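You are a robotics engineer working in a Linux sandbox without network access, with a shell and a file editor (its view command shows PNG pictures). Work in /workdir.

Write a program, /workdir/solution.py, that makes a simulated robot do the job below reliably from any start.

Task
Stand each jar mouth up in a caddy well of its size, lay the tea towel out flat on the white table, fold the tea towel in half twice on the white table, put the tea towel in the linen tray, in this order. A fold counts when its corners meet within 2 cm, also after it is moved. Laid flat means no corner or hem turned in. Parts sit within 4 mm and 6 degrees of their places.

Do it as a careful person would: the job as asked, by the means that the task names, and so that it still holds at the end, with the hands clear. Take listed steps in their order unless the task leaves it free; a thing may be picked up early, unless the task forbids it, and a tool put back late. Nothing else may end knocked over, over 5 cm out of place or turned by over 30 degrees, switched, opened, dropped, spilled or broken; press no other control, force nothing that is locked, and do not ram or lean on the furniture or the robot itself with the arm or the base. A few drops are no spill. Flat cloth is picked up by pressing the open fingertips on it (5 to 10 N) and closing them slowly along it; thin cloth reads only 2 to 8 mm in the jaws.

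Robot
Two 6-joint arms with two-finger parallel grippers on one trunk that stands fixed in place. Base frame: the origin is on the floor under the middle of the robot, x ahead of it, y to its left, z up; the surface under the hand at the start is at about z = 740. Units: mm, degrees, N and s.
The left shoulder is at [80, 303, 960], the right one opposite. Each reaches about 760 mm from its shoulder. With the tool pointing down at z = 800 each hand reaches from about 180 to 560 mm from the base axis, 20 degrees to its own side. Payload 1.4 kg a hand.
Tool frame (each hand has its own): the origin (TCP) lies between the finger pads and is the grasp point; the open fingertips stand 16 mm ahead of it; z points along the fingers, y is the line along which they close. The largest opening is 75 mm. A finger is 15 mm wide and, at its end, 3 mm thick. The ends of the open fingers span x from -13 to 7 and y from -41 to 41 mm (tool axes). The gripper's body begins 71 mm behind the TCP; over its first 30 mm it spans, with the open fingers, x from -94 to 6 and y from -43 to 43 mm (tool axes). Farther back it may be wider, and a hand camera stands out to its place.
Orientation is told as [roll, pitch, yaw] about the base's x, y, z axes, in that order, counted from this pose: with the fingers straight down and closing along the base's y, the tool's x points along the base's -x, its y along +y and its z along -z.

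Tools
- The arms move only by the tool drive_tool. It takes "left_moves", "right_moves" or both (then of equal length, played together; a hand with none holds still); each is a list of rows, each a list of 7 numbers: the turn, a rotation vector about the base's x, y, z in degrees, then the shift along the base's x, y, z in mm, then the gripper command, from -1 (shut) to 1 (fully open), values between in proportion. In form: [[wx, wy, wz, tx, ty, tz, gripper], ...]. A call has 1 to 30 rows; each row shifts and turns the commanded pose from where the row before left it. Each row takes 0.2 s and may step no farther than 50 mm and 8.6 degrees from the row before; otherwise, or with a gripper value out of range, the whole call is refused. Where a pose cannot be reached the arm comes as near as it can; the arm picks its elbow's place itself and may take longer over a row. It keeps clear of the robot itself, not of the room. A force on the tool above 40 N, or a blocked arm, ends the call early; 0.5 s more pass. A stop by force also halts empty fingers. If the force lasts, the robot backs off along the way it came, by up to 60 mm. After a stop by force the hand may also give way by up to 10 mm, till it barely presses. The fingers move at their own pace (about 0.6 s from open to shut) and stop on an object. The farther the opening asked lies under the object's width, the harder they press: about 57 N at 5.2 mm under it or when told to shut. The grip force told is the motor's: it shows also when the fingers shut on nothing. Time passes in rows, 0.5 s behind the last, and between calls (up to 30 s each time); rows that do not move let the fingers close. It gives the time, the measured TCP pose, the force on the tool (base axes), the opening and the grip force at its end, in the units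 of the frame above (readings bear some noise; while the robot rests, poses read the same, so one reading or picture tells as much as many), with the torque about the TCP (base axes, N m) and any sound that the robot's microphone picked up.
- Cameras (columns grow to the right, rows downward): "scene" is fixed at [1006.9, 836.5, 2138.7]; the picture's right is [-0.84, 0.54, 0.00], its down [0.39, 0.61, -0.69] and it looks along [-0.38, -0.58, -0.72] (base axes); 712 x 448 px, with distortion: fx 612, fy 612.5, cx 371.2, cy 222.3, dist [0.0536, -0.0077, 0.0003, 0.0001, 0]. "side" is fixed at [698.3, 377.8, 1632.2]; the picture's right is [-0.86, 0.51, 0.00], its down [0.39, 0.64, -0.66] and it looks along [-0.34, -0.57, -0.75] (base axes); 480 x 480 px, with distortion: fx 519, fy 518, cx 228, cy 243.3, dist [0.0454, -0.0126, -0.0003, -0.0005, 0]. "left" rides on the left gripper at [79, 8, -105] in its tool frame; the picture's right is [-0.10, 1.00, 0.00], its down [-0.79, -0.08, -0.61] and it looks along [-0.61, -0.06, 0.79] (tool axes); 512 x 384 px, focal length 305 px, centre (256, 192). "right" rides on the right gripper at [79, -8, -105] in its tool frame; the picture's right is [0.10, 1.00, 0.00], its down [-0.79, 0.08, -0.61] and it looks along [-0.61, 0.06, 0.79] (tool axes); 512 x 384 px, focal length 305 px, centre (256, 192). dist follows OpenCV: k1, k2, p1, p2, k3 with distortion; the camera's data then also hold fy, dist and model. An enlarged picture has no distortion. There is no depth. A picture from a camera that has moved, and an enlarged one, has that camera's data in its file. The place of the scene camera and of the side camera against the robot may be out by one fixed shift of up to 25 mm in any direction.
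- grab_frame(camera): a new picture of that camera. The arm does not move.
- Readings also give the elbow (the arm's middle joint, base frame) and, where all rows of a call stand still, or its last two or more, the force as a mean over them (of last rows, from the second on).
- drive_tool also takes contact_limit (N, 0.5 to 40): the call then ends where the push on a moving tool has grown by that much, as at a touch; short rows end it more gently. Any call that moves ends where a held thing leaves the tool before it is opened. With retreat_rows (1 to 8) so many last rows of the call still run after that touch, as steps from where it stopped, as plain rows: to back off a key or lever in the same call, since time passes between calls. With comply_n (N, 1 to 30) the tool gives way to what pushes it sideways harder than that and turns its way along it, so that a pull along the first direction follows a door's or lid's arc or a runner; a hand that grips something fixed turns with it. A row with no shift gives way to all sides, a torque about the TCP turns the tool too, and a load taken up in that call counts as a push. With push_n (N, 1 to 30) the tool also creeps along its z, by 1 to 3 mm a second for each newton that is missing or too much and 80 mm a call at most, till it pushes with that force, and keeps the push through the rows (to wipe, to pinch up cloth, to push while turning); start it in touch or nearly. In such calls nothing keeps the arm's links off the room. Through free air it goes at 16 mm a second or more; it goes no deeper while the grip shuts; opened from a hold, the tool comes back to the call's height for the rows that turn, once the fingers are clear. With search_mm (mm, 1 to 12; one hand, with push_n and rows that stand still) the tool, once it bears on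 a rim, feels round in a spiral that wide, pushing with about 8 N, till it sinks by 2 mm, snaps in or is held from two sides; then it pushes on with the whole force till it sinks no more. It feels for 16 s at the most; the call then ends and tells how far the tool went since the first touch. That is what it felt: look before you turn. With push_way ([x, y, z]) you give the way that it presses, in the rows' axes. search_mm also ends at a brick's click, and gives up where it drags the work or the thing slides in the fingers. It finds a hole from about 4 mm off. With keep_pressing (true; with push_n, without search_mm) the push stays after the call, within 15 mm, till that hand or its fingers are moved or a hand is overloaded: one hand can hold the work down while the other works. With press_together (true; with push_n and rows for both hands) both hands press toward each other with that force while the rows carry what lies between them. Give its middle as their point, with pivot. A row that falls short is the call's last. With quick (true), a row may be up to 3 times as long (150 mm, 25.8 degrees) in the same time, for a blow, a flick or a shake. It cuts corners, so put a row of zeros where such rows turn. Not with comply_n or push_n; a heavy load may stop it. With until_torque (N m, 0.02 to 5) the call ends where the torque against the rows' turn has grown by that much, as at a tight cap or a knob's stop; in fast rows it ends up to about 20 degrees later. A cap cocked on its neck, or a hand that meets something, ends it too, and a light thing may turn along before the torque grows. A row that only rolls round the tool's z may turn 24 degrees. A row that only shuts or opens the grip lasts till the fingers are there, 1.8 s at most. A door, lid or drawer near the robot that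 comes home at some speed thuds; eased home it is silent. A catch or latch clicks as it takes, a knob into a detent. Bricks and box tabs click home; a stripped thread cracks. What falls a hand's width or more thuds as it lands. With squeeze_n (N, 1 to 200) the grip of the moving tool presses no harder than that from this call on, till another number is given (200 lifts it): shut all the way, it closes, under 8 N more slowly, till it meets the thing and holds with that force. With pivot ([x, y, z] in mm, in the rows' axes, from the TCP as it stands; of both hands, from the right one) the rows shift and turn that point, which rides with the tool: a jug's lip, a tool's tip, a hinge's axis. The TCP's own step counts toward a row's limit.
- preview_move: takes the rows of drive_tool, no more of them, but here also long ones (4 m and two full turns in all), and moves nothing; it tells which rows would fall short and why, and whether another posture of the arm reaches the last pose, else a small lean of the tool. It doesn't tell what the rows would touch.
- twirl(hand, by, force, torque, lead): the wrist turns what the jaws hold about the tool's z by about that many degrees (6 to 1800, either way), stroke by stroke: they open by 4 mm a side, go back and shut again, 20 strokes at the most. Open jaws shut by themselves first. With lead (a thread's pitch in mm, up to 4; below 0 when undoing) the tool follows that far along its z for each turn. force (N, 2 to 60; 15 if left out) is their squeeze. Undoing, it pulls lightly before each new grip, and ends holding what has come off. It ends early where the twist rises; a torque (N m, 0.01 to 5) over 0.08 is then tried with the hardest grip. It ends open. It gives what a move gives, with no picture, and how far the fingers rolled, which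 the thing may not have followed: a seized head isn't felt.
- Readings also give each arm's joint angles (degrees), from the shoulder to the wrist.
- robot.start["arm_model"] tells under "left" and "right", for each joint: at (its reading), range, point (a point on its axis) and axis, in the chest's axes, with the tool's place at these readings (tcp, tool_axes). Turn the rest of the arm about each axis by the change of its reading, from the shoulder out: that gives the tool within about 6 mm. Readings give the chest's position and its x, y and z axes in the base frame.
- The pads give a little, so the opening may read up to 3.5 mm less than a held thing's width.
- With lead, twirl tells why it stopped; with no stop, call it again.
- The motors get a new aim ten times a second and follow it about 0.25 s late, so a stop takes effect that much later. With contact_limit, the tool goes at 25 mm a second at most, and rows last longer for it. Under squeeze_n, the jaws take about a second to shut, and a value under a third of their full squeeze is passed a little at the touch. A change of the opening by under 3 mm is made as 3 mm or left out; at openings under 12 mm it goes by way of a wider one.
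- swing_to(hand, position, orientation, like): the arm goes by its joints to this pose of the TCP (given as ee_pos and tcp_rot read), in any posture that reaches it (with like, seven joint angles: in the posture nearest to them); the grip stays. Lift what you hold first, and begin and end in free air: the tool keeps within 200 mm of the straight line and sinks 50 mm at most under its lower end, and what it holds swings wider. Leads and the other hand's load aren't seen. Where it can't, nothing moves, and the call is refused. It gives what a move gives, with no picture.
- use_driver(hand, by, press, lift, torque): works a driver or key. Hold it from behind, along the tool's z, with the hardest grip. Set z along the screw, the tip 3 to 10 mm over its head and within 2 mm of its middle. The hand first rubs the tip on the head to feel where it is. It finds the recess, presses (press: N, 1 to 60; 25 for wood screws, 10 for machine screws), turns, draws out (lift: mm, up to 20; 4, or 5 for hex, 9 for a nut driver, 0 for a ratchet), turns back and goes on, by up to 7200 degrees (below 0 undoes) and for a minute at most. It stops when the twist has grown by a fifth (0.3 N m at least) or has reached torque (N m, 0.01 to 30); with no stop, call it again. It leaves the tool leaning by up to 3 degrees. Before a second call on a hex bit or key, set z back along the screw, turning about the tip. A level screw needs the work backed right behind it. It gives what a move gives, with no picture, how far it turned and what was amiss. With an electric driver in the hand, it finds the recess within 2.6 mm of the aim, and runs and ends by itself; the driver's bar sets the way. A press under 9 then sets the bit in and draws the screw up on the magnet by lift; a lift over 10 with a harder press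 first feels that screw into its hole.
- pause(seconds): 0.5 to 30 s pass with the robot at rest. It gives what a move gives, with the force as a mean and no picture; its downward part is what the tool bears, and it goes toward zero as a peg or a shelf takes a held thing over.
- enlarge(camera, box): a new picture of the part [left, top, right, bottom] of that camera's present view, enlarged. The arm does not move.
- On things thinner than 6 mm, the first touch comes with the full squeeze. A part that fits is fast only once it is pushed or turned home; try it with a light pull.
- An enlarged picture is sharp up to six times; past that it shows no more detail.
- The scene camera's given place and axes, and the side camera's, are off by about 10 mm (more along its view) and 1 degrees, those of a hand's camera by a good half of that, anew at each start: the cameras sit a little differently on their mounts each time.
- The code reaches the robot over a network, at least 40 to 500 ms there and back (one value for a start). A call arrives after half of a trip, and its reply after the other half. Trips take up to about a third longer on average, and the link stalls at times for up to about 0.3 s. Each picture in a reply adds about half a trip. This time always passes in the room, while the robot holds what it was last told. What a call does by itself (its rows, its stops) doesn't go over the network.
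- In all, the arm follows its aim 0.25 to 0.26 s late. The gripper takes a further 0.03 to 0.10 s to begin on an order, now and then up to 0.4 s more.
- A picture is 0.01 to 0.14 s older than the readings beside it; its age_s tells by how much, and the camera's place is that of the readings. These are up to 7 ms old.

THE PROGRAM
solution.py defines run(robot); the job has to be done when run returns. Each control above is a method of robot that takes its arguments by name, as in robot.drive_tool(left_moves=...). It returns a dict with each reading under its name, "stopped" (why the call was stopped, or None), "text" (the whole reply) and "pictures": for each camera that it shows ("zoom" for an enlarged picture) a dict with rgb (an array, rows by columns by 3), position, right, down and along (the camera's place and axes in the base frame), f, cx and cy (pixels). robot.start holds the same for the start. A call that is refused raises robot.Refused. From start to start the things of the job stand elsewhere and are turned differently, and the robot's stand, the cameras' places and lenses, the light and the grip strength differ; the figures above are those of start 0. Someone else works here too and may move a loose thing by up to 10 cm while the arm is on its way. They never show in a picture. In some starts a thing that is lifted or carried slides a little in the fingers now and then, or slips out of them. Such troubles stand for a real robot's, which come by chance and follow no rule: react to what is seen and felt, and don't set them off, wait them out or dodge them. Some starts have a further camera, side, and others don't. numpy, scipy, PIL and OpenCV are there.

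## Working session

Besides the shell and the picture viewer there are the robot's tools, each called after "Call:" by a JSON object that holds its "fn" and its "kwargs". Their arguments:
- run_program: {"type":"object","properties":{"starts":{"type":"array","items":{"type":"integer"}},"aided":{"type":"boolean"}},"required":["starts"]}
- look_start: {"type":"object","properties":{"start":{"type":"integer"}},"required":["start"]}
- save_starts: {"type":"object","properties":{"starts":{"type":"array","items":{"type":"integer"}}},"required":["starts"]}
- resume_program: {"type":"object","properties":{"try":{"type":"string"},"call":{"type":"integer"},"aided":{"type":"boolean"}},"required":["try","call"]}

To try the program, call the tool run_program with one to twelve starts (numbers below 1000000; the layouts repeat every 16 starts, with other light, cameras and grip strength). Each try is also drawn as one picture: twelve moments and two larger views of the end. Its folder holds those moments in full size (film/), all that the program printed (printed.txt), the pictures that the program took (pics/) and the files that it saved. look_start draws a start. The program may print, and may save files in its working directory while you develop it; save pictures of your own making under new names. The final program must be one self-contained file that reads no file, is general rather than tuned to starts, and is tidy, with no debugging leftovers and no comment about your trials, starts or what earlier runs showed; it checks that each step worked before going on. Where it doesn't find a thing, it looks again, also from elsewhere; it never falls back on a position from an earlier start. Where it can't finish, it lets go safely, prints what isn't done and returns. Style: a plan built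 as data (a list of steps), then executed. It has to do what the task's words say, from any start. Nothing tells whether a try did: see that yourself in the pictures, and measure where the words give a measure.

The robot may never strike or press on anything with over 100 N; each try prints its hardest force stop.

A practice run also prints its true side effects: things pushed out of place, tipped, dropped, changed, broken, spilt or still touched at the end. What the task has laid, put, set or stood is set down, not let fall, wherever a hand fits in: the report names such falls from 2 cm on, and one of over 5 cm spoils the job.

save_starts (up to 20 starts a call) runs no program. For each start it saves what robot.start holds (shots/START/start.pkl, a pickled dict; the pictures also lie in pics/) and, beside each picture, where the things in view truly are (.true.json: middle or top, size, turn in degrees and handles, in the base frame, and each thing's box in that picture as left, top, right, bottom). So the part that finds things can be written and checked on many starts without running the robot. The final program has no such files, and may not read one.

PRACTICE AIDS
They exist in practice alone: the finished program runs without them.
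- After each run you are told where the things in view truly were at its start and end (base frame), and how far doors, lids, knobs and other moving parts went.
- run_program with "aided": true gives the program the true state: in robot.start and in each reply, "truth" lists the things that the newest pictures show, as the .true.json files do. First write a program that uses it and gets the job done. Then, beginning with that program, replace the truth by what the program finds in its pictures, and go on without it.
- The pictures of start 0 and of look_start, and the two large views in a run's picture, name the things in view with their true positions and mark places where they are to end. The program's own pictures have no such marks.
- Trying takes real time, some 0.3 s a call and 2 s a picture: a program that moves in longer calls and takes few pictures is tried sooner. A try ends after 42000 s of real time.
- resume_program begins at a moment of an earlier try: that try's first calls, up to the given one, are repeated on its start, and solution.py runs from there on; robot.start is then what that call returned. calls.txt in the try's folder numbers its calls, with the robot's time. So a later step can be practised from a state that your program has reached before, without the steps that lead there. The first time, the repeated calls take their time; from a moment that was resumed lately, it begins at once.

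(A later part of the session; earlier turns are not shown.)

```bash
cd /workdir; cat src/00_head.py src/70_towel_see.py
```

```text
"""Stands the jars in their caddy, then spreads the tea towel, folds it twice and puts it in the tray.

Lengths are in mm and angles in radians, unless a name says degrees. A pose is a pair of a
position and a rotation matrix, in the robot's base frame.
"""
import itertools
from collections.abc import Callable
from contextlib import suppress
from dataclasses import dataclass, replace
from functools import cache, cached_property, partial

import cv2
import numpy as np
from scipy.interpolate import CubicHermiteSpline
from scipy.linalg import block_diag
from scipy.ndimage import gaussian_filter1d, median_filter
from scipy.spatial import KDTree
from scipy.spatial.transform import Rotation

cv2.setNumThreads(1)

TABLE_Z = 740.0
UP = np.array([0.0, 0.0, 1.0])
DEG = np.pi / 180


class Trouble(Exception):
    """A step did not work out; the message says how."""


class Slip(Trouble):
    """What a hand held has left its fingers."""


# ---------------------------------------------------------------------------------------- geometry

def norm(v):
    return np.linalg.norm(v, axis=-1)


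def unit(v):
    v = np.asarray(v, float)
    return v / np.maximum(norm(v), 1e-9)[..., None]


def at_height(point, z):
    """The point or points with the same x and y, at height z."""
    xy = np.asarray(point, float)[..., :2]
    return np.concatenate([xy, np.broadcast_to(z, xy.shape[:-1])[..., None]], axis=-1)


def heading(angle):
    return np.stack([np.cos(angle), np.sin(angle), np.zeros_like(angle, dtype=float)], axis=-1)


def bearing(v):
    return np.arctan2(v[..., 1], v[..., 0])


def wrap(angle, period=2 * np.pi):
    return (angle + period / 2) % period - period / 2


def turn_about(axis, angle):
    """Rotation matrices about the x (0), y (1) or z (2) axis."""
    angle = np.asarray(angle, float)
    i, j = (axis + 1) % 3, (axis + 2) % 3
    out = np.zeros(angle.shape + (3, 3))
    out[..., axis, axis] = 1
    out[..., i, i] = out[..., j, j] = np.cos(angle)
    out[..., j, i] = np.sin(angle)
    out[..., i, j] = -out[..., j, i]
    return out


def from_rotvec(v):
    return Rotation.from_rotvec(v).as_matrix()


def to_rotvec(matrix):
    return Rotation.from_matrix(matrix).as_rotvec()


def left_of(way):
    return np.cross(UP, way)


def tilted(tilt):
    """The rotation that leans an upright axis along a level vector, by as much as that is long."""
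    return from_rotvec(left_of(tilt))


def tilt_of(axis):
    return unit(at_height(axis, 0.0)) * np.arccos(np.clip(axis[..., 2:], -1, 1))


def attitude(yaw, lean):
    """Tool axes with the fingers leaning from straight down toward the heading `yaw`."""
    return turn_about(2, yaw) @ turn_about(1, np.pi - np.asarray(lean))


def outside_prism(beside, above):
    """Distance from an upright prism, given the distances beside and above it."""
    return np.hypot(np.maximum(beside, 0), np.maximum(above, 0)) + np.minimum(np.maximum(beside, above), 0)


# -------------------------------------------------------------------------------- seeing the towel

TOWEL_LENGTH, TOWEL_WIDTH, CLOTH_Z = 388.0, 310.0, TABLE_Z + 2
TOWEL_AREA = TOWEL_LENGTH * TOWEL_WIDTH
OUTLINE_STEP = 4.0
CHECK, STRIPE = 39.3, 8.6


def blue_cells(grid, view, shown):
    """Those of the cells shown that are clearly bluer than the white table, with the stripes between them."""
    shade = np.log(grid.map(view, blur(view.rgb, 0.8), CLOTH_Z) + 12)
    tint = shade[..., 2] - shade[..., 0]
    tint -= np.clip(np.percentile(np.append(tint[shown], 0), 25), -0.25, 0.08)
    level = np.clip(0.45 * np.median(np.append(tint[shown & (tint > 0.2)], 1)), 0.14, 0.22)
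    blue = cv2.morphologyEx(np.uint8(shown & (tint > level)), cv2.MORPH_OPEN, disc(1))
    return cv2.morphologyEx(blue, cv2.MORPH_CLOSE, disc(7))


def shaded_cells(grid, eye, box, top):
    """The cells of the table that a box covers or hides from an eye."""
    corners = at_height(box.corners, top)
    shadow = eye + (corners - eye) * (eye[2] - TABLE_Z) / max(eye[2] - top, 20)
    hull = cv2.convexHull(grid.to_cells(np.vstack([corners, shadow])).astype(np.int32))
    return cv2.fillConvexPoly(np.zeros(grid.points.shape[:2], np.uint8), hull, 1) > 0


def thread_directions(colours):
    """The direction of the towel's check in each cell, as a complex number of four times its angle."""
    down, right = np.gradient(blur(np.log(colours[..., 0] + 20), 1.0))
    slope = right + 1j * down
    return slope ** 4 / (abs(slope) ** 3 + 1e-9)


def cloth_and_bare(room, grid, view):
    """The cells in which a view shows the towel, and those in which it shows that the towel is not."""
    shown = grid.shown(view, CLOTH_Z) & ~shaded_cells(grid, view.position, room.caddy, SAFE_HEIGHT)
    blue = blue_cells(grid, view, shown & (room.table.outside(grid.points) < -5))
    return blue, cv2.erode(np.uint8(shown), disc(3)) & (1 - blue)


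def side_lengths(corners):
    return norm(np.roll(corners, -1, axis=0) - corners)


def evenly_spaced(ring):
    ring = np.vstack([ring, ring[0]])
    way = np.concatenate([[0], np.cumsum(norm(np.diff(ring, axis=0)))])
    return resample(ring, way, np.arange(0, way[-1] + 1e-6, OUTLINE_STEP))


def with_pale_border(outline, views):
    """The outline of the blue, widened as far as the stripes that cross it go on."""
    def smooth(values, length):
        return gaussian_filter1d(values, length / OUTLINE_STEP, axis=0, mode="wrap")

    outline, offsets = smooth(outline, 3), np.arange(-5.0, 14)
    normals = left_of(unit(np.roll(outline, 3, axis=0) - np.roll(outline, -3, axis=0)))
    points = at_height(outline[:, None] + offsets[:, None] * normals[:, None], CLOTH_Z)
    echo = np.zeros(points.shape[:2])
    for view in views:
        red = sample(np.where(view.unhidden(), np.log(view.rgb[..., 0] + np.float32(20)), np.nan), view.project(points))
        stripes = red - smooth(red, 10)
        echo += np.where(np.isfinite(stripes).all(axis=1, keepdims=True), stripes * stripes[:, :1], 0)
    echo = smooth(echo, 14)
    border = np.minimum.accumulate(echo > 0.3 * echo[:, :1], axis=1).sum(axis=1) + offsets[0] - 1
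    return evenly_spaced(outline + median_filter(np.maximum(border, 0), 21, mode="wrap")[:, None] * normals)


@dataclass
class Hem:
    """A straight stretch of the outline; `flaw` tells by how much it is unlike a whole side of the towel."""
    start: np.ndarray
    end: np.ndarray
    alignment: float
    flaw: float


@dataclass
class Patch:
    """The part of the uppermost cloth round a spot, which counts from a corner along its two hems.

    The check ends in a pale stripe at those hems that face the way `pale`, and in blue at the others.
    """
    corner: np.ndarray
    hems: np.ndarray
    pale: np.ndarray
    spot: tuple = (26, 26)

    def check(self, own):
        """How blue the cloth is at places that count from the corner."""
        is_stripe = -own * np.sign(self.hems @ self.pale) % CHECK < STRIPE
        return blur(np.where(is_stripe, 0.3, 1).prod(axis=-1) * (own > 0).all(axis=-1), 1.2)

    def tint(self, view, own):
        """How blue a view shows such places, and whether it shows them."""
        pixels = view.project(self.corner + own @ self.hems)
        shade = np.log(sample(blur(view.rgb, 0.6), pixels, 0) + 12)
        return shade[..., 2] - shade[..., 0], sample(view.unhidden(), pixels, 0) > 0.9

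    def locate(self, view, reach=15):
        """How well a view shows the check near there (1 at best), and by how much it lies off."""
        steps, inner = np.arange(-48.0 - reach, 49 + reach), np.s_[reach:-reach, reach:-reach]
        own = np.stack(np.meshgrid(steps, steps), axis=-1) + self.spot
        check, (tint, shown) = self.check(own), self.tint(view, own[inner])
        if (shown * check[inner]).sum() < 500:
            return 0.0, np.zeros(3)
        match = np.nan_to_num(cv2.matchTemplate(check, tint, cv2.TM_CCOEFF_NORMED, mask=np.float32(shown)), posinf=0)
        return match.max(), (reach - np.array(np.unravel_index(match.argmax(), match.shape))[::-1]) @ self.hems

    def tuck(self, views):
        """How much is missing at the corner, along its diagonal."""
        own, evidence = np.stack(np.meshgrid(*[np.arange(-12, 48)] * 2), axis=-1), []
        check = self.check(own)
        for view in views:
            match, shift = self.locate(view)
            tint, shown = replace(self, corner=self.corner + shift).tint(view, own)
            if match > 0.6 and shown.all():
                table, blue = np.median(tint[check < 0.01]), np.median(tint[check > 0.99])
                surplus = check * ((tint - table) / (blue - table) - check / 2)
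                evidence.append(np.bincount(own.sum(axis=-1).clip(min=0).ravel(), surplus.ravel()).cumsum())
        return np.sum(evidence, axis=0).argmin() / np.sqrt(2) if evidence else np.nan


class Towel:
    """The towel's outline on the table, anticlockwise: where some view shows it and none shows bare table."""

    def __init__(self, room, views):
        self.room, self.views, self.grid = room, views, Grid(room.table.middle, 560, 2)
        grid = self.grid
        cloth, bare = np.max([cloth_and_bare(room, grid, view) for view in views], axis=0)
        blue = cv2.morphologyEx(cv2.morphologyEx(cloth & (1 - bare), cv2.MORPH_OPEN, disc(1)), cv2.MORPH_CLOSE, disc(7))
        contours, _ = cv2.findContours(blue, cv2.RETR_EXTERNAL, cv2.CHAIN_APPROX_NONE)
        contour = max(contours, key=cv2.contourArea, default=np.zeros((1, 1, 2), np.int32))[::-1, 0]
        self.share_seen = cv2.dilate(bare, disc(5))[contour[:, 1], contour[:, 0]].mean()
        self.outline = with_pale_border(evenly_spaced(at_height(grid.to_room(contour), TABLE_Z)), views)
        self.area = cv2.contourArea(np.float32(self.outline[:, :2]))
        self.mask = cv2.fillPoly(0 * blue, [np.rint(grid.to_cells(self.outline)).astype(np.int32)], 1)
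        self.points = at_height(grid.points[self.mask > 0], TABLE_Z)
        self.middle, self.footprint = self.points.mean(axis=0), grid.points[::7, ::7][self.mask[::7, ::7] > 0]

    def depth(self, points):
        """How far points lie inside the outline."""
        inside = cv2.distanceTransform(self.mask, cv2.DIST_L2, 5)
        return self.grid.cell * sample(inside, self.grid.to_cells(points), 0)

    def has_moved(self, view):
        """Whether a view shows bare table where the towel was, or, if that lay flat, cloth beside it."""
        cloth, bare = cloth_and_bare(self.room, self.grid, view)
        beside = 1 - cv2.dilate(self.mask, disc(14 if self.raggedness < 15 and self.area > 0.4 * TOWEL_AREA else 60))
        return (bare & cv2.erode(self.mask, disc(11)) | cloth & beside & cv2.dilate(self.mask, disc(40))).sum() > 300

    @property
    def sides(self):
        """The lengths of the sides, in two pairs of a short and a long one."""
        return np.sort(side_lengths(self.corners).reshape(2, 2))

    @property
    def raggedness(self):
        """How far the outline strays from the four-sided figure that fits it."""
        sides = np.linspace(self.corners, np.roll(self.corners, -1, axis=0), 80).reshape(-1, 1, 3)
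        distances = norm(sides - self.outline)
        return max(distances.min(axis=0).max(), distances.min(axis=1).max())

    def frame(self, front):
        """The middle of the oblong, its axes with x along those sides that point most to the `front`, and its half size."""
        middle, sides = self.corners.mean(axis=0), np.roll(self.corners, -1, axis=0) - self.corners
        axes = turn_about(2, bearing(max(unit(sides - np.roll(sides, 2, axis=0)), key=lambda way: way @ front)))
        return middle, axes, abs((self.corners - middle) @ axes).mean(axis=0)[:2]

    def corner_patches(self, pale, z=CLOTH_Z):
        sides = np.roll(self.corners, -1, axis=0) - self.corners
        ways = unit(sides - np.roll(sides, 2, axis=0))
        return [Patch(at_height(corner, z), np.array([ways[i], -ways[i - 1]]), pale) for i, corner in enumerate(self.corners)]

    def pale_way(self):
        """The way from the flat towel's middle to the corner at which its two pale hems meet."""
        return max(unit(self.corners - self.middle), key=lambda pale: sum(
            patch.locate(view)[0] for patch in self.corner_patches(pale) for view in self.views))

    @cached_property
    def tucks(self):
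        return np.array([patch.tuck(self.views) for patch in self.corner_patches(self.pale_way())])

    def tips(self):
        """The points of the outline that stand out most, the farthest first."""
        tips = []
        for point in self.outline[np.argsort(-norm(self.outline - self.middle))]:
            if all(norm(point - tip) > 110 for tip in tips):
                tips.append(point)
        return tips

    def hems(self):
        """The straight stretches of the outline, with how well each runs along the check."""
        count, spans = len(self.outline), np.arange(int(1.4 * TOWEL_LENGTH / OUTLINE_STEP))
        ahead = self.outline[(np.arange(count)[:, None] + spans) % count] - self.outline[:, None]
        bulge = np.tril(abs(left_of(unit(ahead)) @ np.swapaxes(ahead, 1, 2))).max(axis=2)
        merit = (norm(ahead) - 3 * bulge) * (bulge < 3 + 0.04 * norm(ahead))
        threads, hems = self.grid.merge(self.views, CLOTH_Z, thread_directions)[self.mask > 0], []
        while merit.max() > 110:
            first, span = np.unravel_index(merit.argmax(), merit.shape)
            start, along, length = self.outline[first], unit(ahead[first, span]), norm(ahead[first, span])
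            offset = (np.arange(count)[:, None] - first) % count
            merit[(offset < span - 3) | (offset + spans > count + 3)] = 0
            x, y = (self.points - start) @ along, (self.points - start) @ left_of(along)
            band = threads[(x > 0) & (x < length) & (y > bulge[first, span] + 5) & (y < 70)]
            alignment = (band.sum() * np.exp(-4j * bearing(along))).real / (abs(band).sum() + 1e-9)
            overhang = np.ptp(np.append(x[y < 60], [0, length])) - length
            shortfall = min(abs(length + 8 - side) for side in (TOWEL_WIDTH, TOWEL_LENGTH))
            hems.append(Hem(start, start + length * along, alignment, overhang + shortfall))
        return hems

    @cached_property
    def corners(self):
        """The corners, anticlockwise, of the four-sided figure that fits the outline."""
        corners = at_height(cv2.boxPoints(cv2.minAreaRect(np.float32(self.outline[:, :2]))), TABLE_Z)
        for _ in range(3):
            normals = left_of(unit(np.roll(corners, -1, axis=0) - corners))
            nearest = abs(self.outline @ normals.T - (corners * normals).sum(axis=1)).argmin(axis=1)
            if np.bincount(nearest, minlength=4).min() < 5:
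                break
            lines = np.array([cv2.fitLine(np.float32(self.outline[nearest == side, :2]), cv2.DIST_HUBER, 0, 0.01, 0.01)
                              for side in range(4)])[..., 0]
            lines = np.cross(at_height(lines[:, 2:], 1.0), at_height(lines, 0.0))
            crossings = np.cross(np.roll(lines, 1, axis=0), lines)
            if abs(crossings[:, 2]).min() < 0.7:
                break
            corners = at_height(crossings / crossings[:, 2:], TABLE_Z)
        return corners


def see_towel(station, near=None):
    """Looks for the towel around some points, and all over the table if it is not wholly there."""
    room, views = station.room, []
    for attempt in range(4):
        points = table_points(room.table, 45)
        if near is not None:
            points = points[norm(points[:, None, :2] - near[:, :2]).min(axis=1) < 70]
        views += station.overlook(station.arms, points)
        if attempt == 1:
            station.park(showing=points)
        if attempt < 2:
            views += station.watch(surroundings(points, 40))
        towel = Towel(room, views)
        near = towel.footprint if towel.area > 0.1 * TOWEL_AREA else None
        if near is not None and towel.share_seen > 0.98 - 0.15 * attempt:
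            room.towel = near
            return towel
    raise Trouble("the tea towel is not in sight")
```

```bash
cd /workdir; cat src/72_towel_haul.py
```

```text
# ------------------------------------------------------------------------------- hauling the towel

HOVER, NEAR, LOOSE_HOLD = 70.0, 20.0, 20.0
HAND_ANGLES = [np.arange(-75, 76, 15) * DEG, np.arange(-70, 91, 10) * DEG, np.arange(-60, 61, 15) * DEG]
SUBSTEPS, TOP = 6, 4


@dataclass
class Pinch:
    """How the fingers take up cloth and put it down.

    They come down this far open, with their middle `lead` outward of the point at which they meet,
    press with `force`, the outer finger lower by the angle `cant`, and stay open by `bulk` at least
    when they have caught enough. `strictness` tells how much the direction in which they close
    matters, `firmness` how much their slant does and `within` how much the place does. They draw the
    cloth over the table by `drag` and let go at the height `drop`.
    """
    opening: float
    lead: float
    strictness: float
    within: float
    drop: float
    drag: float = 70.0
    force: float = 4.0
    bulk: float = 1.4
    cant: float = 0.0
    firmness: float = 1.0


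CORNER_PINCH = Pinch(opening=50, lead=25, strictness=3, within=6, drop=28)
TIP_PINCH = Pinch(opening=54, lead=27, strictness=0.5, within=10, drop=28)
TOP_LAYER_PINCH = Pinch(opening=42, lead=0, strictness=3, within=4, drop=25)
MIDDLE_PINCH = Pinch(opening=42, lead=0, strictness=6, within=2.5, drop=13, drag=120, force=7)
DOUBLE_CORNER_PINCH = Pinch(opening=64, lead=32, strictness=6, within=3, drop=20, force=6, bulk=1, cant=3.2 * DEG, firmness=5)
CREASE_PINCH = Pinch(opening=72, lead=0, strictness=12, within=2.5, drop=10, drag=140, force=8, cant=-3 * DEG)
HOOK = Pinch(opening=46, lead=0, strictness=12, within=1.5, drop=14, cant=58 * DEG, firmness=15)
RESTING_TOUCH = Pinch(opening=14, lead=0, strictness=0.1, within=15, drop=0, force=2)
WIDE_TOUCH = Pinch(opening=70, lead=0, strictness=30, within=8, drop=0, force=2, firmness=30)
TOWING_PINCH = Pinch(opening=54, lead=27, strictness=6, within=4, drop=16, force=8, bulk=3)


@dataclass
class Pull:
    """What one hand does with the towel.

    The fingers meet at the first point of the track, let go at its last point and then move on by
    `sweep`. `outward` is the heading of the line of the fingers that is wanted at each point, and
    `flips` are the ways round that the hand may be. By `mark` its camera checks the first point.
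    """
    arm: Arm
    kind: Pinch
    track: np.ndarray
    outward: np.ndarray
    sweep: np.ndarray
    mark: Patch | None = None
    flips: tuple = (0.0, np.pi)
    tilt: np.ndarray | float = 0.0
    roll: np.ndarray | float = 0.0

    def attitude(self, outward, tilt, roll, flip, twist, lean, cant):
        wanted = turn_about(2, outward + np.pi / 2 + twist) @ turn_about(0, self.kind.cant + tilt) @ turn_about(2, flip + roll)
        return wanted @ turn_about(0, cant) @ attitude(0, lean)


def cheapest_sequence(costs, axes, weight):
    """The cheapest way through one grid of costs after the other; steps cost their square.

    It never moves along the first axis. Returns the cost and the values of the axes on the way.
    """
    totals = [costs[0]]
    for cost in costs[1:]:
        total = totals[-1]
        for index, axis in enumerate(axes[1:], 1):
            steps = weight * (axis[:, None] - axis) ** 2
            total = np.moveaxis((np.moveaxis(total, index, -1)[..., None] + steps).min(axis=-2), -1, index)
        totals.append(total + cost)
    grid = np.stack(np.meshgrid(*axes, indexing="ij"), axis=-1).reshape(-1, len(axes))
    way = [grid[totals[-1].argmin()]]
    for total in totals[-2::-1]:
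        steps = np.where(grid[:, 0] == way[0][0], weight * norm(grid - way[0]) ** 2, np.inf)
        way.insert(0, grid[(total.ravel() + steps).argmin()])
    return totals[-1].min(), np.array(way)


class Haul:
    """One or two hands pinch the towel, take it along their tracks and let go of it.

    A hand's path has a station every SUBSTEPS: over the first point of its track, at each point,
    at the end of the sweep and over that.
    """

    def __init__(self, station, *pulls):
        self.station, self.rig, self.room = station, station.rig, station.room
        self.pulls, self.arms = {pull.arm: pull for pull in pulls}, [pull.arm for pull in pulls]
        self.paths, costs = {}, {}
        for pull in pulls * len(pulls):
            costs[pull.arm], self.paths[pull.arm] = self.steer(pull)
            self.cost = sum(costs.values())
            if self.cost > 1e3 or len(self.paths) == len(pulls) and self.mutual_gap > 20:
                return
        self.cost += 1e3 * (self.mutual_gap < 8)

    def gap(self, arm, joints, other, index):
        return gap_between(arm, joints, other, self.paths[other][index], [self.pulls[a].kind.opening for a in (arm, other)])

    @property
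    def mutual_gap(self):
        arm, other = self.arms[0], self.arms[-1]
        return np.inf if arm is other else self.gap(arm, self.paths[arm], other, slice(None)).min()

    def steer(self, pull):
        """The cost and the joint path of the best attitudes of a hand along its track."""
        arm, other, kind = pull.arm, self.rig.other(pull.arm), pull.kind
        spot, beyond = pull.track[0] + kind.lead * heading(pull.outward[0]), pull.track[-1] + pull.sweep
        tips = np.vstack([spot + HOVER * UP, spot, pull.track[1:], beyond, beyond + HOVER * UP])
        wanted = np.pad(np.column_stack(np.broadcast_arrays(pull.outward, pull.tilt, pull.roll)), ((1, 2), (0, 0)), mode="edge")
        axes, costs = [np.array(pull.flips), *HAND_ANGLES], []
        flip, twist, lean, cant = np.meshgrid(*axes, indexing="ij")
        for index, tip in enumerate(tips):
            joints = arm.reach_tip(tip, pull.attitude(*wanted[index], flip, twist, lean, cant))
            margin = 6 + 2 * arm.slack(joints) / DEG
            usable = (margin > 6) & ((index != 1) | (cant == 0))
            for opening in np.linspace(kind.opening, 0, 4 if index == 1 else 1):
                margin[usable] = np.minimum(margin[usable], self.room.clearance(arm, joints[usable], opening) - 4)
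            usable &= margin > 0
            if not usable.any():
                return np.inf, None
            if other in self.paths:
                gaps = self.gap(arm, joints[usable], other, index * SUBSTEPS)
                margin[usable] = np.minimum(margin[usable], np.maximum(gaps - 14, (gaps - 14) / 6))
            posture = kind.strictness * twist ** 2 + kind.firmness * (cant ** 2 + 0.3 * lean ** 2)
            posture *= 3 if index in (1, len(tips) - 3) else 0.3
            costs.append(np.where(usable, 3 * np.exp(-np.maximum(margin, -20) / 7) + posture, 1e4))
        cost, angles = cheapest_sequence(costs, axes, 2.0)
        stations = np.arange(len(tips)) * SUBSTEPS
        steps = resample(np.column_stack([tips, wanted, angles]), stations, np.arange(stations[-1] + 1))
        path = arm.reach_tip(steps[:, :3], pull.attitude(*steps[:, 3:].T))
        is_sound = (arm.slack(path).min() > -2.5 * DEG and abs(np.diff(path, axis=0)).max() < 20 * DEG
                    and self.room.clearance(arm, path, kind.opening).min() > 2)
        return cost + 1e3 * (not is_sound), path

    def posture(self, arm, station, shift=0.0):
        """An arm's posture at a station of its path, with the hand shifted."""
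        return arm.shift_tip(self.paths[arm][station * SUBSTEPS - (station < 0)], shift)

    @property
    def turn(self):
        """The angle by which the haul turns the towel."""
        one, *others = self.pulls.values()
        headings = bearing(one.track - others[0].track) if others else one.outward
        return headings[-1] - headings[0]

    def hover(self, arms):
        for arm in arms:
            arm.opening = self.pulls[arm].kind.opening
            self.station.travel(arm, self.paths[arm][0], rest=2)

    def sight(self, arm):
        """How far the cloth lies beside where a hand expects it, as far as its camera can tell."""
        mark = self.pulls[arm].mark
        if not mark:
            return np.zeros(3)
        view = self.station.look(self.station.cameras[arm.name])
        findings = [replace(mark, corner=mark.corner + rise * UP).locate(view) for rise in range(-9, 10, 3)]
        match, shift = max(findings, key=lambda finding: finding[0])
        return shift * (match > 0.6)

    def shift(self, arm, shift, first=0):
        self.paths[arm][first:] = arm.shift_tip(self.paths[arm][first:], shift)

    def approach(self, towel):
        station = self.station
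        station.park(*[arm for arm in station.arms if arm not in self.arms] or self.arms[1:])
        self.hover(self.arms)
        if any(map(towel.has_moved, station.watch(surroundings(towel.outline, 60)))):
            raise Trouble("the tea towel has been moved")
        for arm in self.arms:
            self.shift(arm, self.sight(arm))

    def press(self, arms, force):
        """Presses open fingertips on their spots; those that come down beside them try again."""
        shifts = {arm: np.zeros(3) for arm in arms}
        for attempt in range(4):
            self.rig.follow({arm: straight(arm, arm.joints, self.posture(arm, 1, shift + NEAR * UP))
                             for arm, shift in shifts.items()}, speed=0.4, rest=0)
            self.rig.follow({arm: [self.posture(arm, 1, shift - 3 * UP)] for arm, shift in shifts.items()},
                            speed=0.15, press=force, rest=2)
            misses = {arm: at_height(arm.tip - arm.tip_at(self.posture(arm, 1)), 0.0) for arm in shifts}
            shifts = {arm: shifts[arm] - 0.8 * miss for arm, miss in misses.items()
                      if norm(miss) > self.pulls[arm].kind.within + attempt}
            if not shifts:
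                return

    def shut(self, aims, opening=0.0):
        """Closes jaws at some aims, going on when the gathering cloth is taken for a slip."""
        for _ in range(3):
            with suppress(Slip):
                self.rig.send({arm: [aim] * 2 for arm, aim in aims.items()}, [opening] * 2)
                return

    def lift(self, arms, height):
        with suppress(Slip):
            self.rig.follow({arm: [arm.shift_tip(arm.joints, height * UP)] for arm in arms}, rest=2)

    def gather(self, arms, kind):
        """Closes pressed fingers slowly along the cloth, keeping up the push."""
        aims = {}
        for arm in arms:
            tool = arm.pose[1]
            line = at_height(tool[:, 1], 0.0) * (tool[:, 1] @ heading(self.pulls[arm].outward[0]))
            canted = arm.reach_tip(arm.tip, tilted(0.6 * kind.cant * line) @ tool)
            aims[arm] = arm.aim + np.outer(np.linspace(0.3, 1, 5), arm.shift_tip(canted, -kind.lead * line) - arm.joints)
        with suppress(Slip):
            self.rig.send(aims, np.linspace(kind.opening, LOOSE_HOLD, 5))
        for opening in (LOOSE_HOLD, 0.0):
            self.shut({arm: aim[-1] for arm, aim in aims.items()}, opening)

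    def pinch(self, arms):
        """Takes up the cloth, trying again and harder where the fingers catch too little."""
        kind = self.pulls[arms[0]].kind
        for attempt in range(4):
            self.press(arms, kind.force + 1.5 * attempt)
            self.gather(arms, kind)
            self.lift(arms, 10)
            arms = [arm for arm in arms if arm.width < kind.bulk]
            if not arms:
                return
            self.rig.follow({arm: [self.posture(arm, 1, NEAR * UP)] for arm in arms}, speed=0.3)
            self.rig.set_jaws(dict.fromkeys(arms, kind.opening))
        raise Trouble("the fingers do not catch the towel")

    def advance(self, first, last, speed=0.6):
        """Follows a part of the paths; cloth that slips from one hand in the air is still laid down by the other."""
        parts = {arm: path[first:last + 1] for arm, path in self.paths.items()}
        try:
            self.rig.follow(parts, speed, rest=2)
        except Slip:
            reached = first + sum(norm(part - arm.joints) for arm, part in parts.items()).argmin()
            if reached < 2.5 * SUBSTEPS:
                raise
            self.advance(reached, last, speed)

    def span(self, index):
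        return norm(np.subtract(*(arm.tip_at(path[index]) for arm, path in self.paths.items())))

    def stretch(self, first, last):
        """Parts the hands along their paths till the cloth holds them back, and keeps them that far apart."""
        one, two = self.arms
        steps = int(np.clip(np.ceil((self.span(last) - self.span(first)) / 35), 1, last - first))
        for index in np.linspace(first, last, steps + 1)[1:].round().astype(int):
            self.advance(index, index, speed=0.3)
            if self.span(index) - norm(one.tip - two.tip) > 22:
                break
        inward = unit(two.tip - one.tip) * max(self.span(last) - norm(one.tip - two.tip), 0) / 2
        self.shift(one, inward, last)
        self.shift(two, -inward, last)

    def carry(self):
        first, top = 2 * SUBSTEPS, (TOP + 1) * SUBSTEPS
        if len(self.arms) == 2:
            self.advance(first, top)
            first = top + SUBSTEPS
            self.stretch(top, first)
        self.advance(first, -2 * SUBSTEPS - 1)
        self.rig.settle({arm: self.posture(arm, -2) for arm in self.arms}, within=6, tries=1)

    def release(self, arms, opening=None):
        self.rig.set_jaws({arm: opening or self.pulls[arm].kind.opening for arm in arms})
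        self.rig.follow({arm: self.paths[arm][-2 * SUBSTEPS:] for arm in arms}, speed=0.35)

    def run(self, towel):
        self.approach(towel)
        self.pinch(self.arms)
        self.carry()
        self.release(self.arms)


class Hooking(Haul):
    """The second hand lifts a corner of the towel, so that the first can put a finger under all layers,
    run it along the edge and shut on it there."""

    def run(self, towel):
        hook, helper = self.arms
        self.approach(towel)
        self.pinch([helper])
        for first, last, speed in ((2, 3, 0.4), (3, 6, 0.2)):
            self.advance(first * SUBSTEPS, last * SUBSTEPS, speed)
            self.rig.settle({hook: self.posture(hook, last)}, within=HOOK.within, tries=3)
        across = hook.pose[1][:, 1]
        onto_lower_finger = self.posture(hook, 6, -0.3 * HOOK.opening * np.sign(across[2]) * across)
        with suppress(Slip):
            self.rig.follow({hook: [onto_lower_finger]}, speed=0.15, opening=4.0)
        self.shut({hook: hook.aim})
        self.rig.follow({helper: self.paths[helper][6 * SUBSTEPS:-2 * SUBSTEPS]}, speed=0.3)
        self.release([helper])
        if hook.width < HOOK.bulk:
            raise Trouble("the finger does not get under the towel")


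class Doubling(Haul):
    """Lifts the halved towel by its middle line. A pinch at its open side would take the top layer alone,
    so the first hand hooks it there; the second then pinches the crease."""

    def __init__(self, station, hook, pinch, hooking):
        self.hooking = Hooking(station, *hooking)
        self.cost = self.hooking.cost
        if self.cost < 1e3:
            super().__init__(station, hook, pinch)
            self.cost += self.hooking.cost

    def gather(self, arms, kind):
        """The stiff crease is pushed up into an arch, and that is gripped clear of the table."""
        (arm,) = arms
        with suppress(Slip):
            self.rig.send({arm: [arm.aim] * 5}, np.linspace(kind.opening, kind.opening / 2, 5))
        raised = arm.shift_tip(arm.joints, 10 * UP)
        with suppress(Slip):
            self.rig.follow({arm: [(arm.joints + raised) / 2]})
            self.rig.settle({arm: raised}, within=3, tries=3)
        self.shut({arm: arm.aim})

    def run(self, towel):
        hook, helper = self.arms
        self.station.park(helper)
        self.hover([hook])
        self.hooking.shift(hook, self.sight(hook))
        self.hooking.run(towel)
        self.hover([helper])
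        self.shift(helper, self.sight(helper))
        self.pinch([helper])
        self.carry()
        self.release([hook], 14.0)
        self.release([helper])


class Slide(Haul):
    """Fingertips that rest on the towel move all its layers over the table together."""

    def run(self, towel):
        force = self.pulls[self.arms[0]].kind.force
        self.approach(towel)
        self.press(self.arms, force)
        self.rig.follow({arm: path[SUBSTEPS:-2 * SUBSTEPS] for arm, path in self.paths.items()},
                        speed=0.4, press=force, rest=2, sliding=True)
        self.rig.follow({arm: arm.shift_tip(np.tile(arm.joints, (3, 1)), np.outer([15, 40, HOVER], UP))
                         for arm in self.arms}, speed=0.4)


@dataclass
class Option:
    """A haul that is not worked out yet, with a rough cost."""
    cost: float
    pulls: list
    make: Callable = Haul


def best_haul(station, options, enough=3):
    """The best of the first few options that the arms can carry out."""
    found = []
    for option in sorted(options, key=lambda option: option.cost):
        haul = option.make(station, *option.pulls)
        if haul.cost < 1e3:
            found.append((option.cost + haul.cost, haul))
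        if len(found) == enough:
            break
    return min(found, key=lambda pair: pair[0], default=(0, None))[1]
```

```bash
cd /workdir; cat src/74_towel_steps.py src/80_plan.py
```

```text
# -------------------------------------------------------------- spreading, folding and putting away

GRIP_ALONG, GRIP_INWARD, SLIDE_LAG = 31.0, 13.0, 7 * DEG
CREASE_ROLL, DOUBLE_CREASE_ROLL = 4.0, 14.0
HOOK_ABOVE = np.array([25, 21, 18, 16, 15, 15, 14, 10, 7, 5, 5])
HOOK_AHEAD = np.array([13, 13, 10, 8, 8, 8, 8, 10, 14, 18, 18])
HOOK_TILT = np.array([0, 2, 16, 26, 26, 26, 26, 26, 20, 14, 12]) * DEG
HOOK_ROLL = np.array([0, 0, 18, 45, 65, 65, 65, 67, 73, 82, 85]) * DEG


def reach_cost(room, arm, points):
    """Roughly how awkward it is for a hand to work at some points."""
    radius = norm((points - arm.base)[..., :2])
    free = [room.free_space(at_height(points, z)) - needed for z, needed in ((TABLE_Z + 50, 25), (TRUNK_BOTTOM + 25, 35))]
    return 3 * np.exp(-np.min([*free, (625 - radius) / 3, (radius - 190) / 2], axis=0).clip(min=-200) / 15)


def working_cost(room, arms, points):
    """Roughly how awkward it is for one or two hands to work at their points at the same time."""
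    cost = sum(reach_cost(room, arm, spots) for arm, spots in zip(arms, points))
    if len(arms) == 2:
        forearms = ([(spots + share * (arm.base - spots))[..., :2] for share in (0, 0.22, 0.45)]
                    for arm, spots in zip(arms, points))
        cost += 3 * np.exp((140 - np.min([norm(a - b) for a, b in itertools.product(*forearms)], axis=0)) / 35)
        line, middle = points[0] - points[1], (points[0] + points[1]) / 2
        best_line = np.pi / 2 - 0.7 * bearing(middle)
        cost += (wrap(bearing(line) - best_line, np.pi) * 600 / (norm(line) + 1)) ** 2
    return cost


def best_places(room, outline, facing, cost_of, count=5):
    """Poses (cost, middle, axes) for a shape on the table: clear of all else, and little turned.

    The outline is given in the shape's own axes, which now have the heading `facing`. `cost_of`
    is handed a function that places such points in all poses, and gives the further cost of each.
    """
    middles, axes = table_points(room.table, 20), turn_about(2, np.arange(0, 360, 10) * DEG)
    middles = middles[room.open_table(middles) > 70]

    def placed(points):
        return middles[:, None, None] + at_height(points, 0.0) @ np.swapaxes(axes, 1, 2)

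    costs = 3 * np.exp((12 - room.open_table(placed(outline)).min(axis=-1)) / 15)
    costs += 1.5 * wrap(bearing(axes[..., 0]) - facing) ** 2 + cost_of(placed)
    for _ in range(count if len(middles) else 0):
        spot, turn = np.unravel_index(costs.argmin(), costs.shape)
        yield costs[spot, turn], middles[spot], axes[turn]
        costs[np.outer(norm(middles - middles[spot]) < 50, axes[:, :, 0] @ axes[turn, :, 0] > 0.9)] = np.inf


def laying_track(start, end, way, hang, kind):
    """Lifts cloth that hangs this far clear of the table, halts there, then trails it down taut along `way`."""
    heights = [hang + 20, hang - 6, *kind.drop + (hang - kind.drop) * np.array([0.78, 0.45, 0.04, 0])]
    descent = end - np.outer([1, 0.94, 0.6, 0.32, 0.1, 0], (hang + kind.drag) * way) + np.outer(heights, UP)
    rise = np.array([[0, 0], [0.02, 0.12], [0.22, 0.45], [0.58, 0.8], [1, 1]])
    return np.vstack([start + (descent[0] - start) * rise[:, [0, 0, 1]], descent])


def round_shoulder(arm, track):
    """The track with its rise bent round an arm's shoulder, and the angle by which the arm swivels."""
    ends, track = at_height(track[[0, TOP]] - arm.base, 0.0), track.copy()
    swivels, radii = (np.interp([0.28, 0.62], (0, 1), values) for values in (bearing(ends), norm(ends)))
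    track[2:TOP] = at_height(arm.base + heading(swivels) * np.maximum(radii, 390)[:, None], track[2:TOP, 2] + 30)
    return track, np.diff(bearing(ends))[0]


def laying_pulls(arms, kind, grips, outwards, along, track, way, span=None):
    """The pulls that take a held line along a track and turn it across `way`, and a cost for crossed arms."""
    track, swivel = round_shoulder(arms[0], track) if len(arms) == 1 else (track, 0.0)
    places, turn = (grips - grips.mean(axis=0)) @ along, swivel + wrap(bearing(left_of(way)) - bearing(along) - swivel)
    parted = places * span / np.ptp(places) if span else places
    turns, is_past_top = np.interp(np.arange(len(track)), [1, TOP], [0, turn]), np.arange(len(track)) > TOP
    line = heading(bearing(along) + turns)
    pulls = [Pull(arm, kind, track + line * np.where(is_past_top, late, early)[:, None], bearing(outward) + turns,
                  (12 if span else 28) * way + 6 * np.sign(late) * line[-1] + 11 * UP)
             for arm, outward, early, late in zip(arms, outwards, places, parted)]
    return pulls, np.exp(5 * (line @ unit(arms[0].base - arms[-1].base)).max())


def lays(station, grips, outwards, along, size, kind, span=None):
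    """Ways to pinch the towel at some points, lift it and lay it on the table with the held line leading.

    The cloth comes to lie left of that line, which runs `along`, and is expected to have this size,
    along the line and across it. With a `span`, two hands pull it taut and part by that much at most.
    """
    room, front, options = station.room, size[1] / 2, []
    hang = np.hypot(size[1], size[0] / 2 * (len(grips) == 1)) - (18 if kind is MIDDLE_PINCH else GRIP_INWARD)
    ahead, behind = max(0.3 * kind.drag, 0), max(0.7 * kind.drag, -60)
    outline = rectangle_outline((front + (ahead + behind) / 2, size[0] / 2), 0, 40, None, 0).points + [(ahead - behind) / 2, 0, 0]

    def cost_of(arms, placed):
        stops = np.array([front, -front, front - hang - kind.drag])
        sides = np.linspace(-0.5, 0.5, len(arms)) * (span or np.ptp(grips @ along))
        cost = working_cost(room, arms, [placed([(x, y) for x in stops]) for y in sides]).sum(axis=-1)
        ends = placed([(front - 15, 0), (15 - front, 0)])
        if kind not in (MIDDLE_PINCH, CREASE_PINCH) and (size[0] > size[1] or len(arms) == 1):
            cost += 2 * working_cost(room, station.arms, [ends, ends[..., ::-1, :]]).min(axis=-1)
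        return cost

    for arms in itertools.permutations(station.arms, len(grips)):
        for placing, middle, axes in best_places(room, outline, bearing(along) - np.pi / 2, partial(cost_of, arms)):
            way = axes[:, 0]
            track = laying_track(grips.mean(axis=0), middle + (front - 18) * way, way, hang, kind)
            pulls, crossing = laying_pulls(arms, kind, grips, outwards, along, track, way, span)
            options.append(Option(working_cost(room, arms, grips) + placing + crossing, pulls))
    return options


def corner_grip(towel, end, along, inward):
    """Where to pinch the corner from which a hem runs `along`."""
    x, y = np.array([along, inward]) @ (towel.points - end).T
    across = y[(abs(x - GRIP_ALONG) < 8) & (y > -25)].min(initial=25) + GRIP_INWARD
    return end + across * inward + along * (x[(abs(y - across) < 6) & (x > -25)].min(initial=25) + GRIP_ALONG)


def hem_spreads(station, towel, start, end, kind):
    along = unit(end - start)
    grips = np.array([corner_grip(towel, point, way * along, left_of(along)) for point, way in ((start, 1), (end, -1))])
    size = (TOWEL_LENGTH, TOWEL_WIDTH) if norm(end - start) > TOWEL_WIDTH + 15 else (TOWEL_WIDTH, TOWEL_LENGTH)
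    return lays(station, grips, (-along, along), unit(grips[1] - grips[0]), size, kind, size[0] - 2 * GRIP_ALONG + 25)


def tip_spreads(station, towel, tips, kind):
    """Ways to stretch the towel between two of its tips or, by one tip, to bring it within reach of both hands."""
    outwards = np.array([unit(tip - towel.points[norm(towel.points - tip) < 70].mean(axis=0)) for tip in tips])
    grips = tips - (GRIP_ALONG + 5) * outwards
    if len(tips) == 1:
        return lays(station, grips, outwards, left_of(outwards[0]), (TOWEL_WIDTH / 2, TOWEL_LENGTH), kind)
    return [option for order in ([0, 1], [1, 0]) for option in lays(
        station, grips[order], outwards[order], unit(grips[order[1]] - grips[order[0]]),
        (TOWEL_LENGTH + 50, TOWEL_WIDTH), kind, TOWEL_LENGTH + 45)]


def spreads(station, towel, held, peeling=False):
    """Lists of ways to open the towel, the most promising first; none takes it just where it was last held."""
    def is_new(*points):
        return any(norm(held - point).min(initial=1e3) > 75 for point in points)

    for drag, hem in itertools.product((CORNER_PINCH.drag, 20, -70), sorted(towel.hems(), key=lambda hem: hem.flaw)):
        if hem.alignment > 0.28 and 220 < norm(hem.end - hem.start) < 1.05 * TOWEL_LENGTH and is_new(hem.start, hem.end):
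            yield hem_spreads(station, towel, hem.start, hem.end, replace(TOP_LAYER_PINCH if peeling else CORNER_PINCH, drag=drag))
    pairs = sorted(itertools.combinations(towel.tips(), 2), key=lambda pair: -norm(pair[0] - pair[1]))
    for tips in [pair for pair in pairs if is_new(*pair)][:3] + [[tip] for tip in towel.tips()]:
        yield tip_spreads(station, towel, np.array(tips), TOP_LAYER_PINCH if peeling else TIP_PINCH)


def middle_lines(corners):
    """The shorter middle line of an oblong, either way round: its ends, its direction and the size of the half."""
    sides = side_lengths(corners)
    for side in np.argsort(sides)[:2]:
        first, second, third, fourth = np.roll(corners, -side, axis=0)
        ends = np.array([first + fourth, second + third]) / 2
        yield ends, unit(ends[1] - ends[0]), (sides[side], sides[side - 1] / 2)


def halvings(station, towel):
    """Ways to halve the flat towel: lifted by its middle line and pulled taut, it hangs and lies down folded."""
    options, pale = [], towel.pale_way()
    for ends, along, size in middle_lines(towel.corners):
        inwards, across = np.array([along, -along]), left_of(along)
        for option in lays(station, ends + 18 * inwards + CREASE_ROLL * across, [across] * 2, along, size, MIDDLE_PINCH, size[0] - 14):
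            for pull, end, inward in zip(option.pulls, ends, inwards):
                pull.mark = Patch(at_height(end - 5 * CHECK * across, CLOTH_Z), np.array([across, inward]), pale, (5 * CHECK, 26))
            options.append(option)
    return options


def hook_pull(pull, pinch):
    """A pull made over for a hook. The crease forms ahead of it, and the other hand has cloth gathered in its jaws."""
    line = unit(at_height(pull.track - pinch.track, 0.0))
    ahead = left_of(line) * np.sign(left_of(line[-1]) @ pull.sweep)
    track = pull.track + np.outer(HOOK_ABOVE, UP) + HOOK_AHEAD[:, None] * ahead
    track[:2, 2] = TABLE_Z + np.array([27, 35])
    sense = np.sign(left_of(line[-1]) @ ahead[-1])
    return Pull(pull.arm, HOOK, track, np.unwrap(bearing(line)), 45 * line[-1] + 14 * UP, tilt=HOOK_TILT, roll=-sense * HOOK_ROLL)


def hooking_pulls(hook, helper):
    """The pulls that bring a hook to the start of its own, from the corner that its mark counts from."""
    corner, (along, inward) = at_height(hook.mark.corner, TABLE_Z), hook.mark.hems
    axes, entry = np.array([along, inward, UP]), (corner - hook.track[0]) @ along + 70
    plough = [*[(entry, -80, 30)] * 2, (entry, -72, 3), (entry, 10, 3), (0.6 * entry, 6, 2), (0, 0, 0), (0, 0, 0)]
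    peel = [(15, 52, 0), (15, 48, 12), *[(23, 30, 55)] * 3, (21, 30, 45), (17, 36, DOUBLE_CORNER_PINCH.drop)]
    outward = np.full(len(peel), bearing(-inward))
    return [Pull(hook.arm, HOOK, hook.track[0] + plough @ axes, outward, 0 * UP, flips=hook.flips),
            Pull(helper, DOUBLE_CORNER_PINCH, corner + peel @ axes, outward, 12 * UP - 10 * along, replace(hook.mark, spot=(26, 26)))]


def doublings(station, towel, closed_side):
    """Ways to fold the halved towel again by its middle line, laying it away from the robot with the hook's camera behind."""
    ends, along, size = max(middle_lines(towel.corners), key=lambda line: -left_of(line[1])[0])
    order, near, options = np.argsort(ends @ closed_side), left_of(along), []
    edge, inward = ends[order[0]], unit(ends[order[1]] - ends[order[0]])
    mark = Patch(at_height(edge + 4 * CHECK * near, CLOTH_Z + 3), np.array([-near, inward]), towel.pale_way(), (4 * CHECK, 26))
    grips = ends + np.outer(np.array([28, 42])[order] * [1, -1], along) + DOUBLE_CREASE_ROLL * near
    for option in lays(station, grips, [near] * 2, along, size, CREASE_PINCH, size[0] - 48):
        pinch = replace(option.pulls[order[1]], mark=replace(mark, spot=(4 * CHECK, 140)))
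        hook = replace(hook_pull(option.pulls[order[0]], pinch), mark=mark, flips=(np.pi * (near @ left_of(inward) < 0),))
        options.append(Option(option.cost, [hook, pinch, hooking_pulls(hook, pinch.arm)], Doubling))
    return options


def towings(station, towel, closed_side):
    """Ways to tow the folded towel over the rim into the tray, by the middle of its first crease."""
    tray, (middle, axes, half) = station.room.tray, towel.frame(closed_side)
    grip = middle + (half[0] - GRIP_ALONG) * axes[:, 0]
    grip[2] = TRAY_FLOOR if tray.outside(grip) < 0 else TABLE_Z
    way = max(heading(tray.place[2] + np.arange(4) * np.pi / 2), key=lambda way: way @ (tray.middle - middle + 100 * axes[:, 0]))
    end = at_height(tray.middle, TRAY_FLOOR) + (half[0] - GRIP_ALONG + 10) * way
    curve = CubicHermiteSpline([0, 1], [grip, end], norm(end - grip) * np.array([axes[:, 0], way]))
    shares, heights = [0, 0.04, 0.11, 0.27, 0.46, 0.64, 0.79, 0.91, 1], [0, 12, 30, 47, 47, 46, 40, 30, TOWING_PINCH.drop]
    track, headings = curve(shares) + np.outer(heights, UP), np.unwrap(bearing(curve(shares, 1)))
    return [Option(reach_cost(station.room, arm, track).max(), [Pull(arm, TOWING_PINCH, track, headings, 5 * way + 10 * UP)])
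            for arm in station.arms if np.ptp(headings) < 75 * DEG]


def halving_cost(station, placed):
    """How awkward it is to halve a flat towel whose length runs along its own x."""
    spots = [placed([(0, y)]) for y in (TOWEL_WIDTH / 2 - 20, 20 - TOWEL_WIDTH / 2)]
    return 2 * np.min([working_cost(station.room, arms, spots).sum(axis=-1) for arms in itertools.permutations(station.arms)], axis=0)


def towing_cost(station, placed):
    """How crooked the way into the tray is for a towel whose first crease faces its own x."""
    tray, middle, edge = station.room.tray, placed([(0, 0)])[..., 0, :], placed([(TOWEL_LENGTH / 4, 0)])[..., 0, :]
    onward = bearing(tray.middle - edge)
    return 12 * (wrap(onward - bearing(edge - middle)) ** 2 + wrap(onward - tray.place[2], np.pi / 2) ** 2)


def doubling_cost(station, placed):
    """How awkward it is to fold a halved towel whose crease faces its own x, and to tow it from there."""
    middle, edge = placed([(0, 0)])[..., 0, :], placed([(-TOWEL_LENGTH / 4, 0)])[..., 0, :]
    costs = [norm((middle[..., :2] - [470, -35 * side]) / [35, 60]) ** 2 + (wrap(bearing(edge - middle) / DEG - 80 * side, 360) / 15) ** 2
             for side in (1, -1)]
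    for_hook = station.room.free_space(at_height(placed([(-200, -90), (-200, 90), (-290, -40), (-290, 40)]), TABLE_Z + 75))
    return np.min(costs, axis=0) + 3 * np.exp((30 - for_hook.min(axis=-1)) / 20) + np.minimum(towing_cost(station, placed), 40) / 4


def resting_pulls(station, middles, turns, half, facing):
    """Pulls that move a towel along with some middles and turns: a small one by one hand, any other by two."""
    for angle in np.arange(0, 360, 15) * DEG:
        if half.max() < 125:
            yield from ([Pull(arm, WIDE_TOUCH, middles, angle + turns, 10 * UP, flips=(0.0,))] for arm in station.arms)
        else:
            radius = ((half - 25) / (abs(heading(angle - facing)[:2]) + 1e-6)).min()
            spokes = heading(angle + turns) * (radius + 5 * np.sign(np.arange(len(turns))))[:, None]
            yield [Pull(arm, RESTING_TOUCH, track, angle + np.pi / 2 + 0.5 * (turns + turns.mean()), 10 * UP)
                   for arm, track in zip(station.arms, [middles + spokes, middles - spokes])]


def slides(station, towel, front, cost_of, gain):
    """Ways to slide and turn the towel to where it lies better by `gain` at least. Its own x points to the `front`."""
    room, options, shares = station.room, [], np.linspace(0, 1, 6)
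    middle, axes, half = towel.frame(front)
    facing, outline = bearing(axes[:, 0]), rectangle_outline(half, 0, 40, None, 0).points
    present = cost_of(station, lambda points: middle + at_height(points, 0.0) @ axes.T)
    for placing, goal, goal_axes in best_places(room, outline, facing, partial(cost_of, station), 10):
        if not options and placing > present - gain:
            break
        turn = np.clip(wrap(bearing(goal_axes[:, 0]) - facing), -100 * DEG, 100 * DEG)
        turns, middles = shares * (turn + np.clip(turn, -SLIDE_LAG, SLIDE_LAG)), middle + np.outer(shares, goal - middle)
        swept = middles[:, None] + outline @ np.swapaxes(turn_about(2, facing + turns), 1, 2)
        placing += 3 * np.exp(-room.open_table(swept).min() / 10)
        for pulls in resting_pulls(station, middles, turns, half, facing):
            arms, tracks = [pull.arm for pull in pulls], [pull.track for pull in pulls]
            crossing = np.exp(-5 * unit(tracks[0] - tracks[-1])[:, 1].min())
            options.append(Option(placing + crossing + working_cost(room, arms, tracks).max(), pulls, Slide))
    return sorted(options, key=lambda option: option.cost)[:60]


@dataclass
class Shape:
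    """The least and the greatest short and long sides of an oblong, and how ragged it may be."""
    least: tuple
    most: tuple
    raggedness: float

    def fits(self, towel):
        return (towel.sides > self.least).all() and (towel.sides < self.most).all() and towel.raggedness < self.raggedness


FLAT = Shape((299, 377), (325, 404), 16)
HALVED = Shape((175, 295), (203, 325), 18)
QUARTERED = Shape((125, 165), (175, 215), 22)


class TowelWork:
    """The steps with the towel. After each haul it is looked at anew; `closed_side` is the way that its first crease faces."""

    def __init__(self, station):
        self.station, self.held, self.closed_side = station, np.zeros((0, 3)), np.zeros(3)

    @cached_property
    def towel(self):
        return see_towel(self.station, self.station.room.towel)

    def haul(self, choices):
        """Carries out the best haul from the first list of ways that has a feasible one."""
        station, towel = self.station, self.towel
        haul = next(filter(None, (best_haul(station, options) for options in choices)), None)
        del self.towel
        if not haul:
            raise Trouble("the tea towel is out of reach")
        self.held, station.room.towel = np.zeros((0, 3)), table_points(station.room.table)[:, :2]
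        try:
            haul.run(towel)
        except Trouble:
            station.let_go()
            return
        pulls = list(haul.pulls.values())
        self.held = at_height([pull.track[-1] for pull in pulls], TABLE_Z)
        tracks = [pull.track[min(TOP + 2, len(pull.track) - 2):] for pull in pulls]
        station.room.towel = surroundings(np.linspace(tracks[0], tracks[-1], 6), 70)[:, :2]
        self.closed_side = turn_about(2, haul.turn) @ self.closed_side
        if pulls[0].kind is MIDDLE_PINCH:
            self.closed_side = unit(at_height(sum(pull.sweep for pull in pulls), 0.0))

    def haul_in_place(self, ways, front, cost_of, patience):
        """Carries out one of the `ways`, or else a slide, if the towel lies awkwardly for them."""
        slide = partial(slides, self.station, self.towel, front, cost_of)
        self.haul(choice() for choice in (partial(slide, 3.0 * 2 ** patience), ways, partial(slide, -np.inf)))

    def spread(self):
        best_area = self.towel.area if len(self.held) else 0.0
        for _ in range(10):
            if FLAT.fits(self.towel):
                return
            peeling = self.towel.area < min(1.05 * best_area, 0.7 * TOWEL_AREA)
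            best_area = 0.0 if peeling else self.towel.area
            self.haul(spreads(self.station, self.towel, self.held, peeling))
        if not FLAT.fits(self.towel):
            raise Trouble("the tea towel does not come to lie flat")

    def halve(self):
        for attempt in range(5):
            if FLAT.fits(self.towel):
                length = max(np.diff(self.towel.corners, axis=0), key=norm)
                self.haul_in_place(partial(halvings, self.station, self.towel), length, halving_cost, attempt)
        if not HALVED.fits(self.towel):
            raise Trouble("the corners of the first fold do not meet")

    def quarter(self):
        for attempt in range(6):
            if HALVED.fits(self.towel):
                self.haul_in_place(partial(doublings, self.station, self.towel, self.closed_side), self.closed_side, doubling_cost, attempt)
        if not QUARTERED.fits(self.towel):
            raise Trouble("the corners of the second fold do not meet")

    def stow(self):
        station, room = self.station, self.station.room
        for attempt in range(6):
            locate_tray(station, station.overlook(station.arms, room.tray.middle + square_steps(240, 60)))
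            self.haul_in_place(partial(towings, station, self.towel, self.closed_side), self.closed_side, towing_cost, attempt)
            locate_tray(station, self.towel.views)
            if not QUARTERED.fits(self.towel):
                raise Trouble("the folds have come apart")
            if room.tray.outside(self.towel.outline).max() < 0:
                return
        raise Trouble("the tea towel does not lie within the tray")


# ---------------------------------------------------------------------------------------- the plan

@dataclass
class Step:
    """A part of the job. If it fails and has tries left, the work goes on `back` steps before it."""
    aim: str
    action: Callable
    tries: int = 1
    back: int = 0


def make_plan(station):
    towel = TowelWork(station)
    return [
        Step("find the things on the table", partial(survey, station), tries=3),
        Step("stand the jars in the caddy", partial(stand_jars, station)),
        Step("lay the tea towel out flat", towel.spread, tries=2),
        Step("fold the tea towel in half", towel.halve, tries=4, back=1),
        Step("fold the tea towel in half again", towel.quarter, tries=3, back=2),
        Step("put the tea towel in the linen tray", towel.stow, tries=3, back=3),
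        Step("take the hands clear", station.park, tries=2),
    ]


def run(robot):
    station = Station(robot)
    plan, done = make_plan(station), 0
    while done < len(plan):
        step = plan[done]
        try:
            step.action()
            done += 1
        except (Trouble, ValueError, IndexError, cv2.error) as trouble:
            step.tries -= 1
            with suppress(Trouble):
                station.let_go()
                station.park()
            if not step.tries:
                print(f"Not done: {'; '.join(step.aim for step in plan[done:-1] or plan[-1:])} ({trouble}).")
                return
            done -= step.back
```

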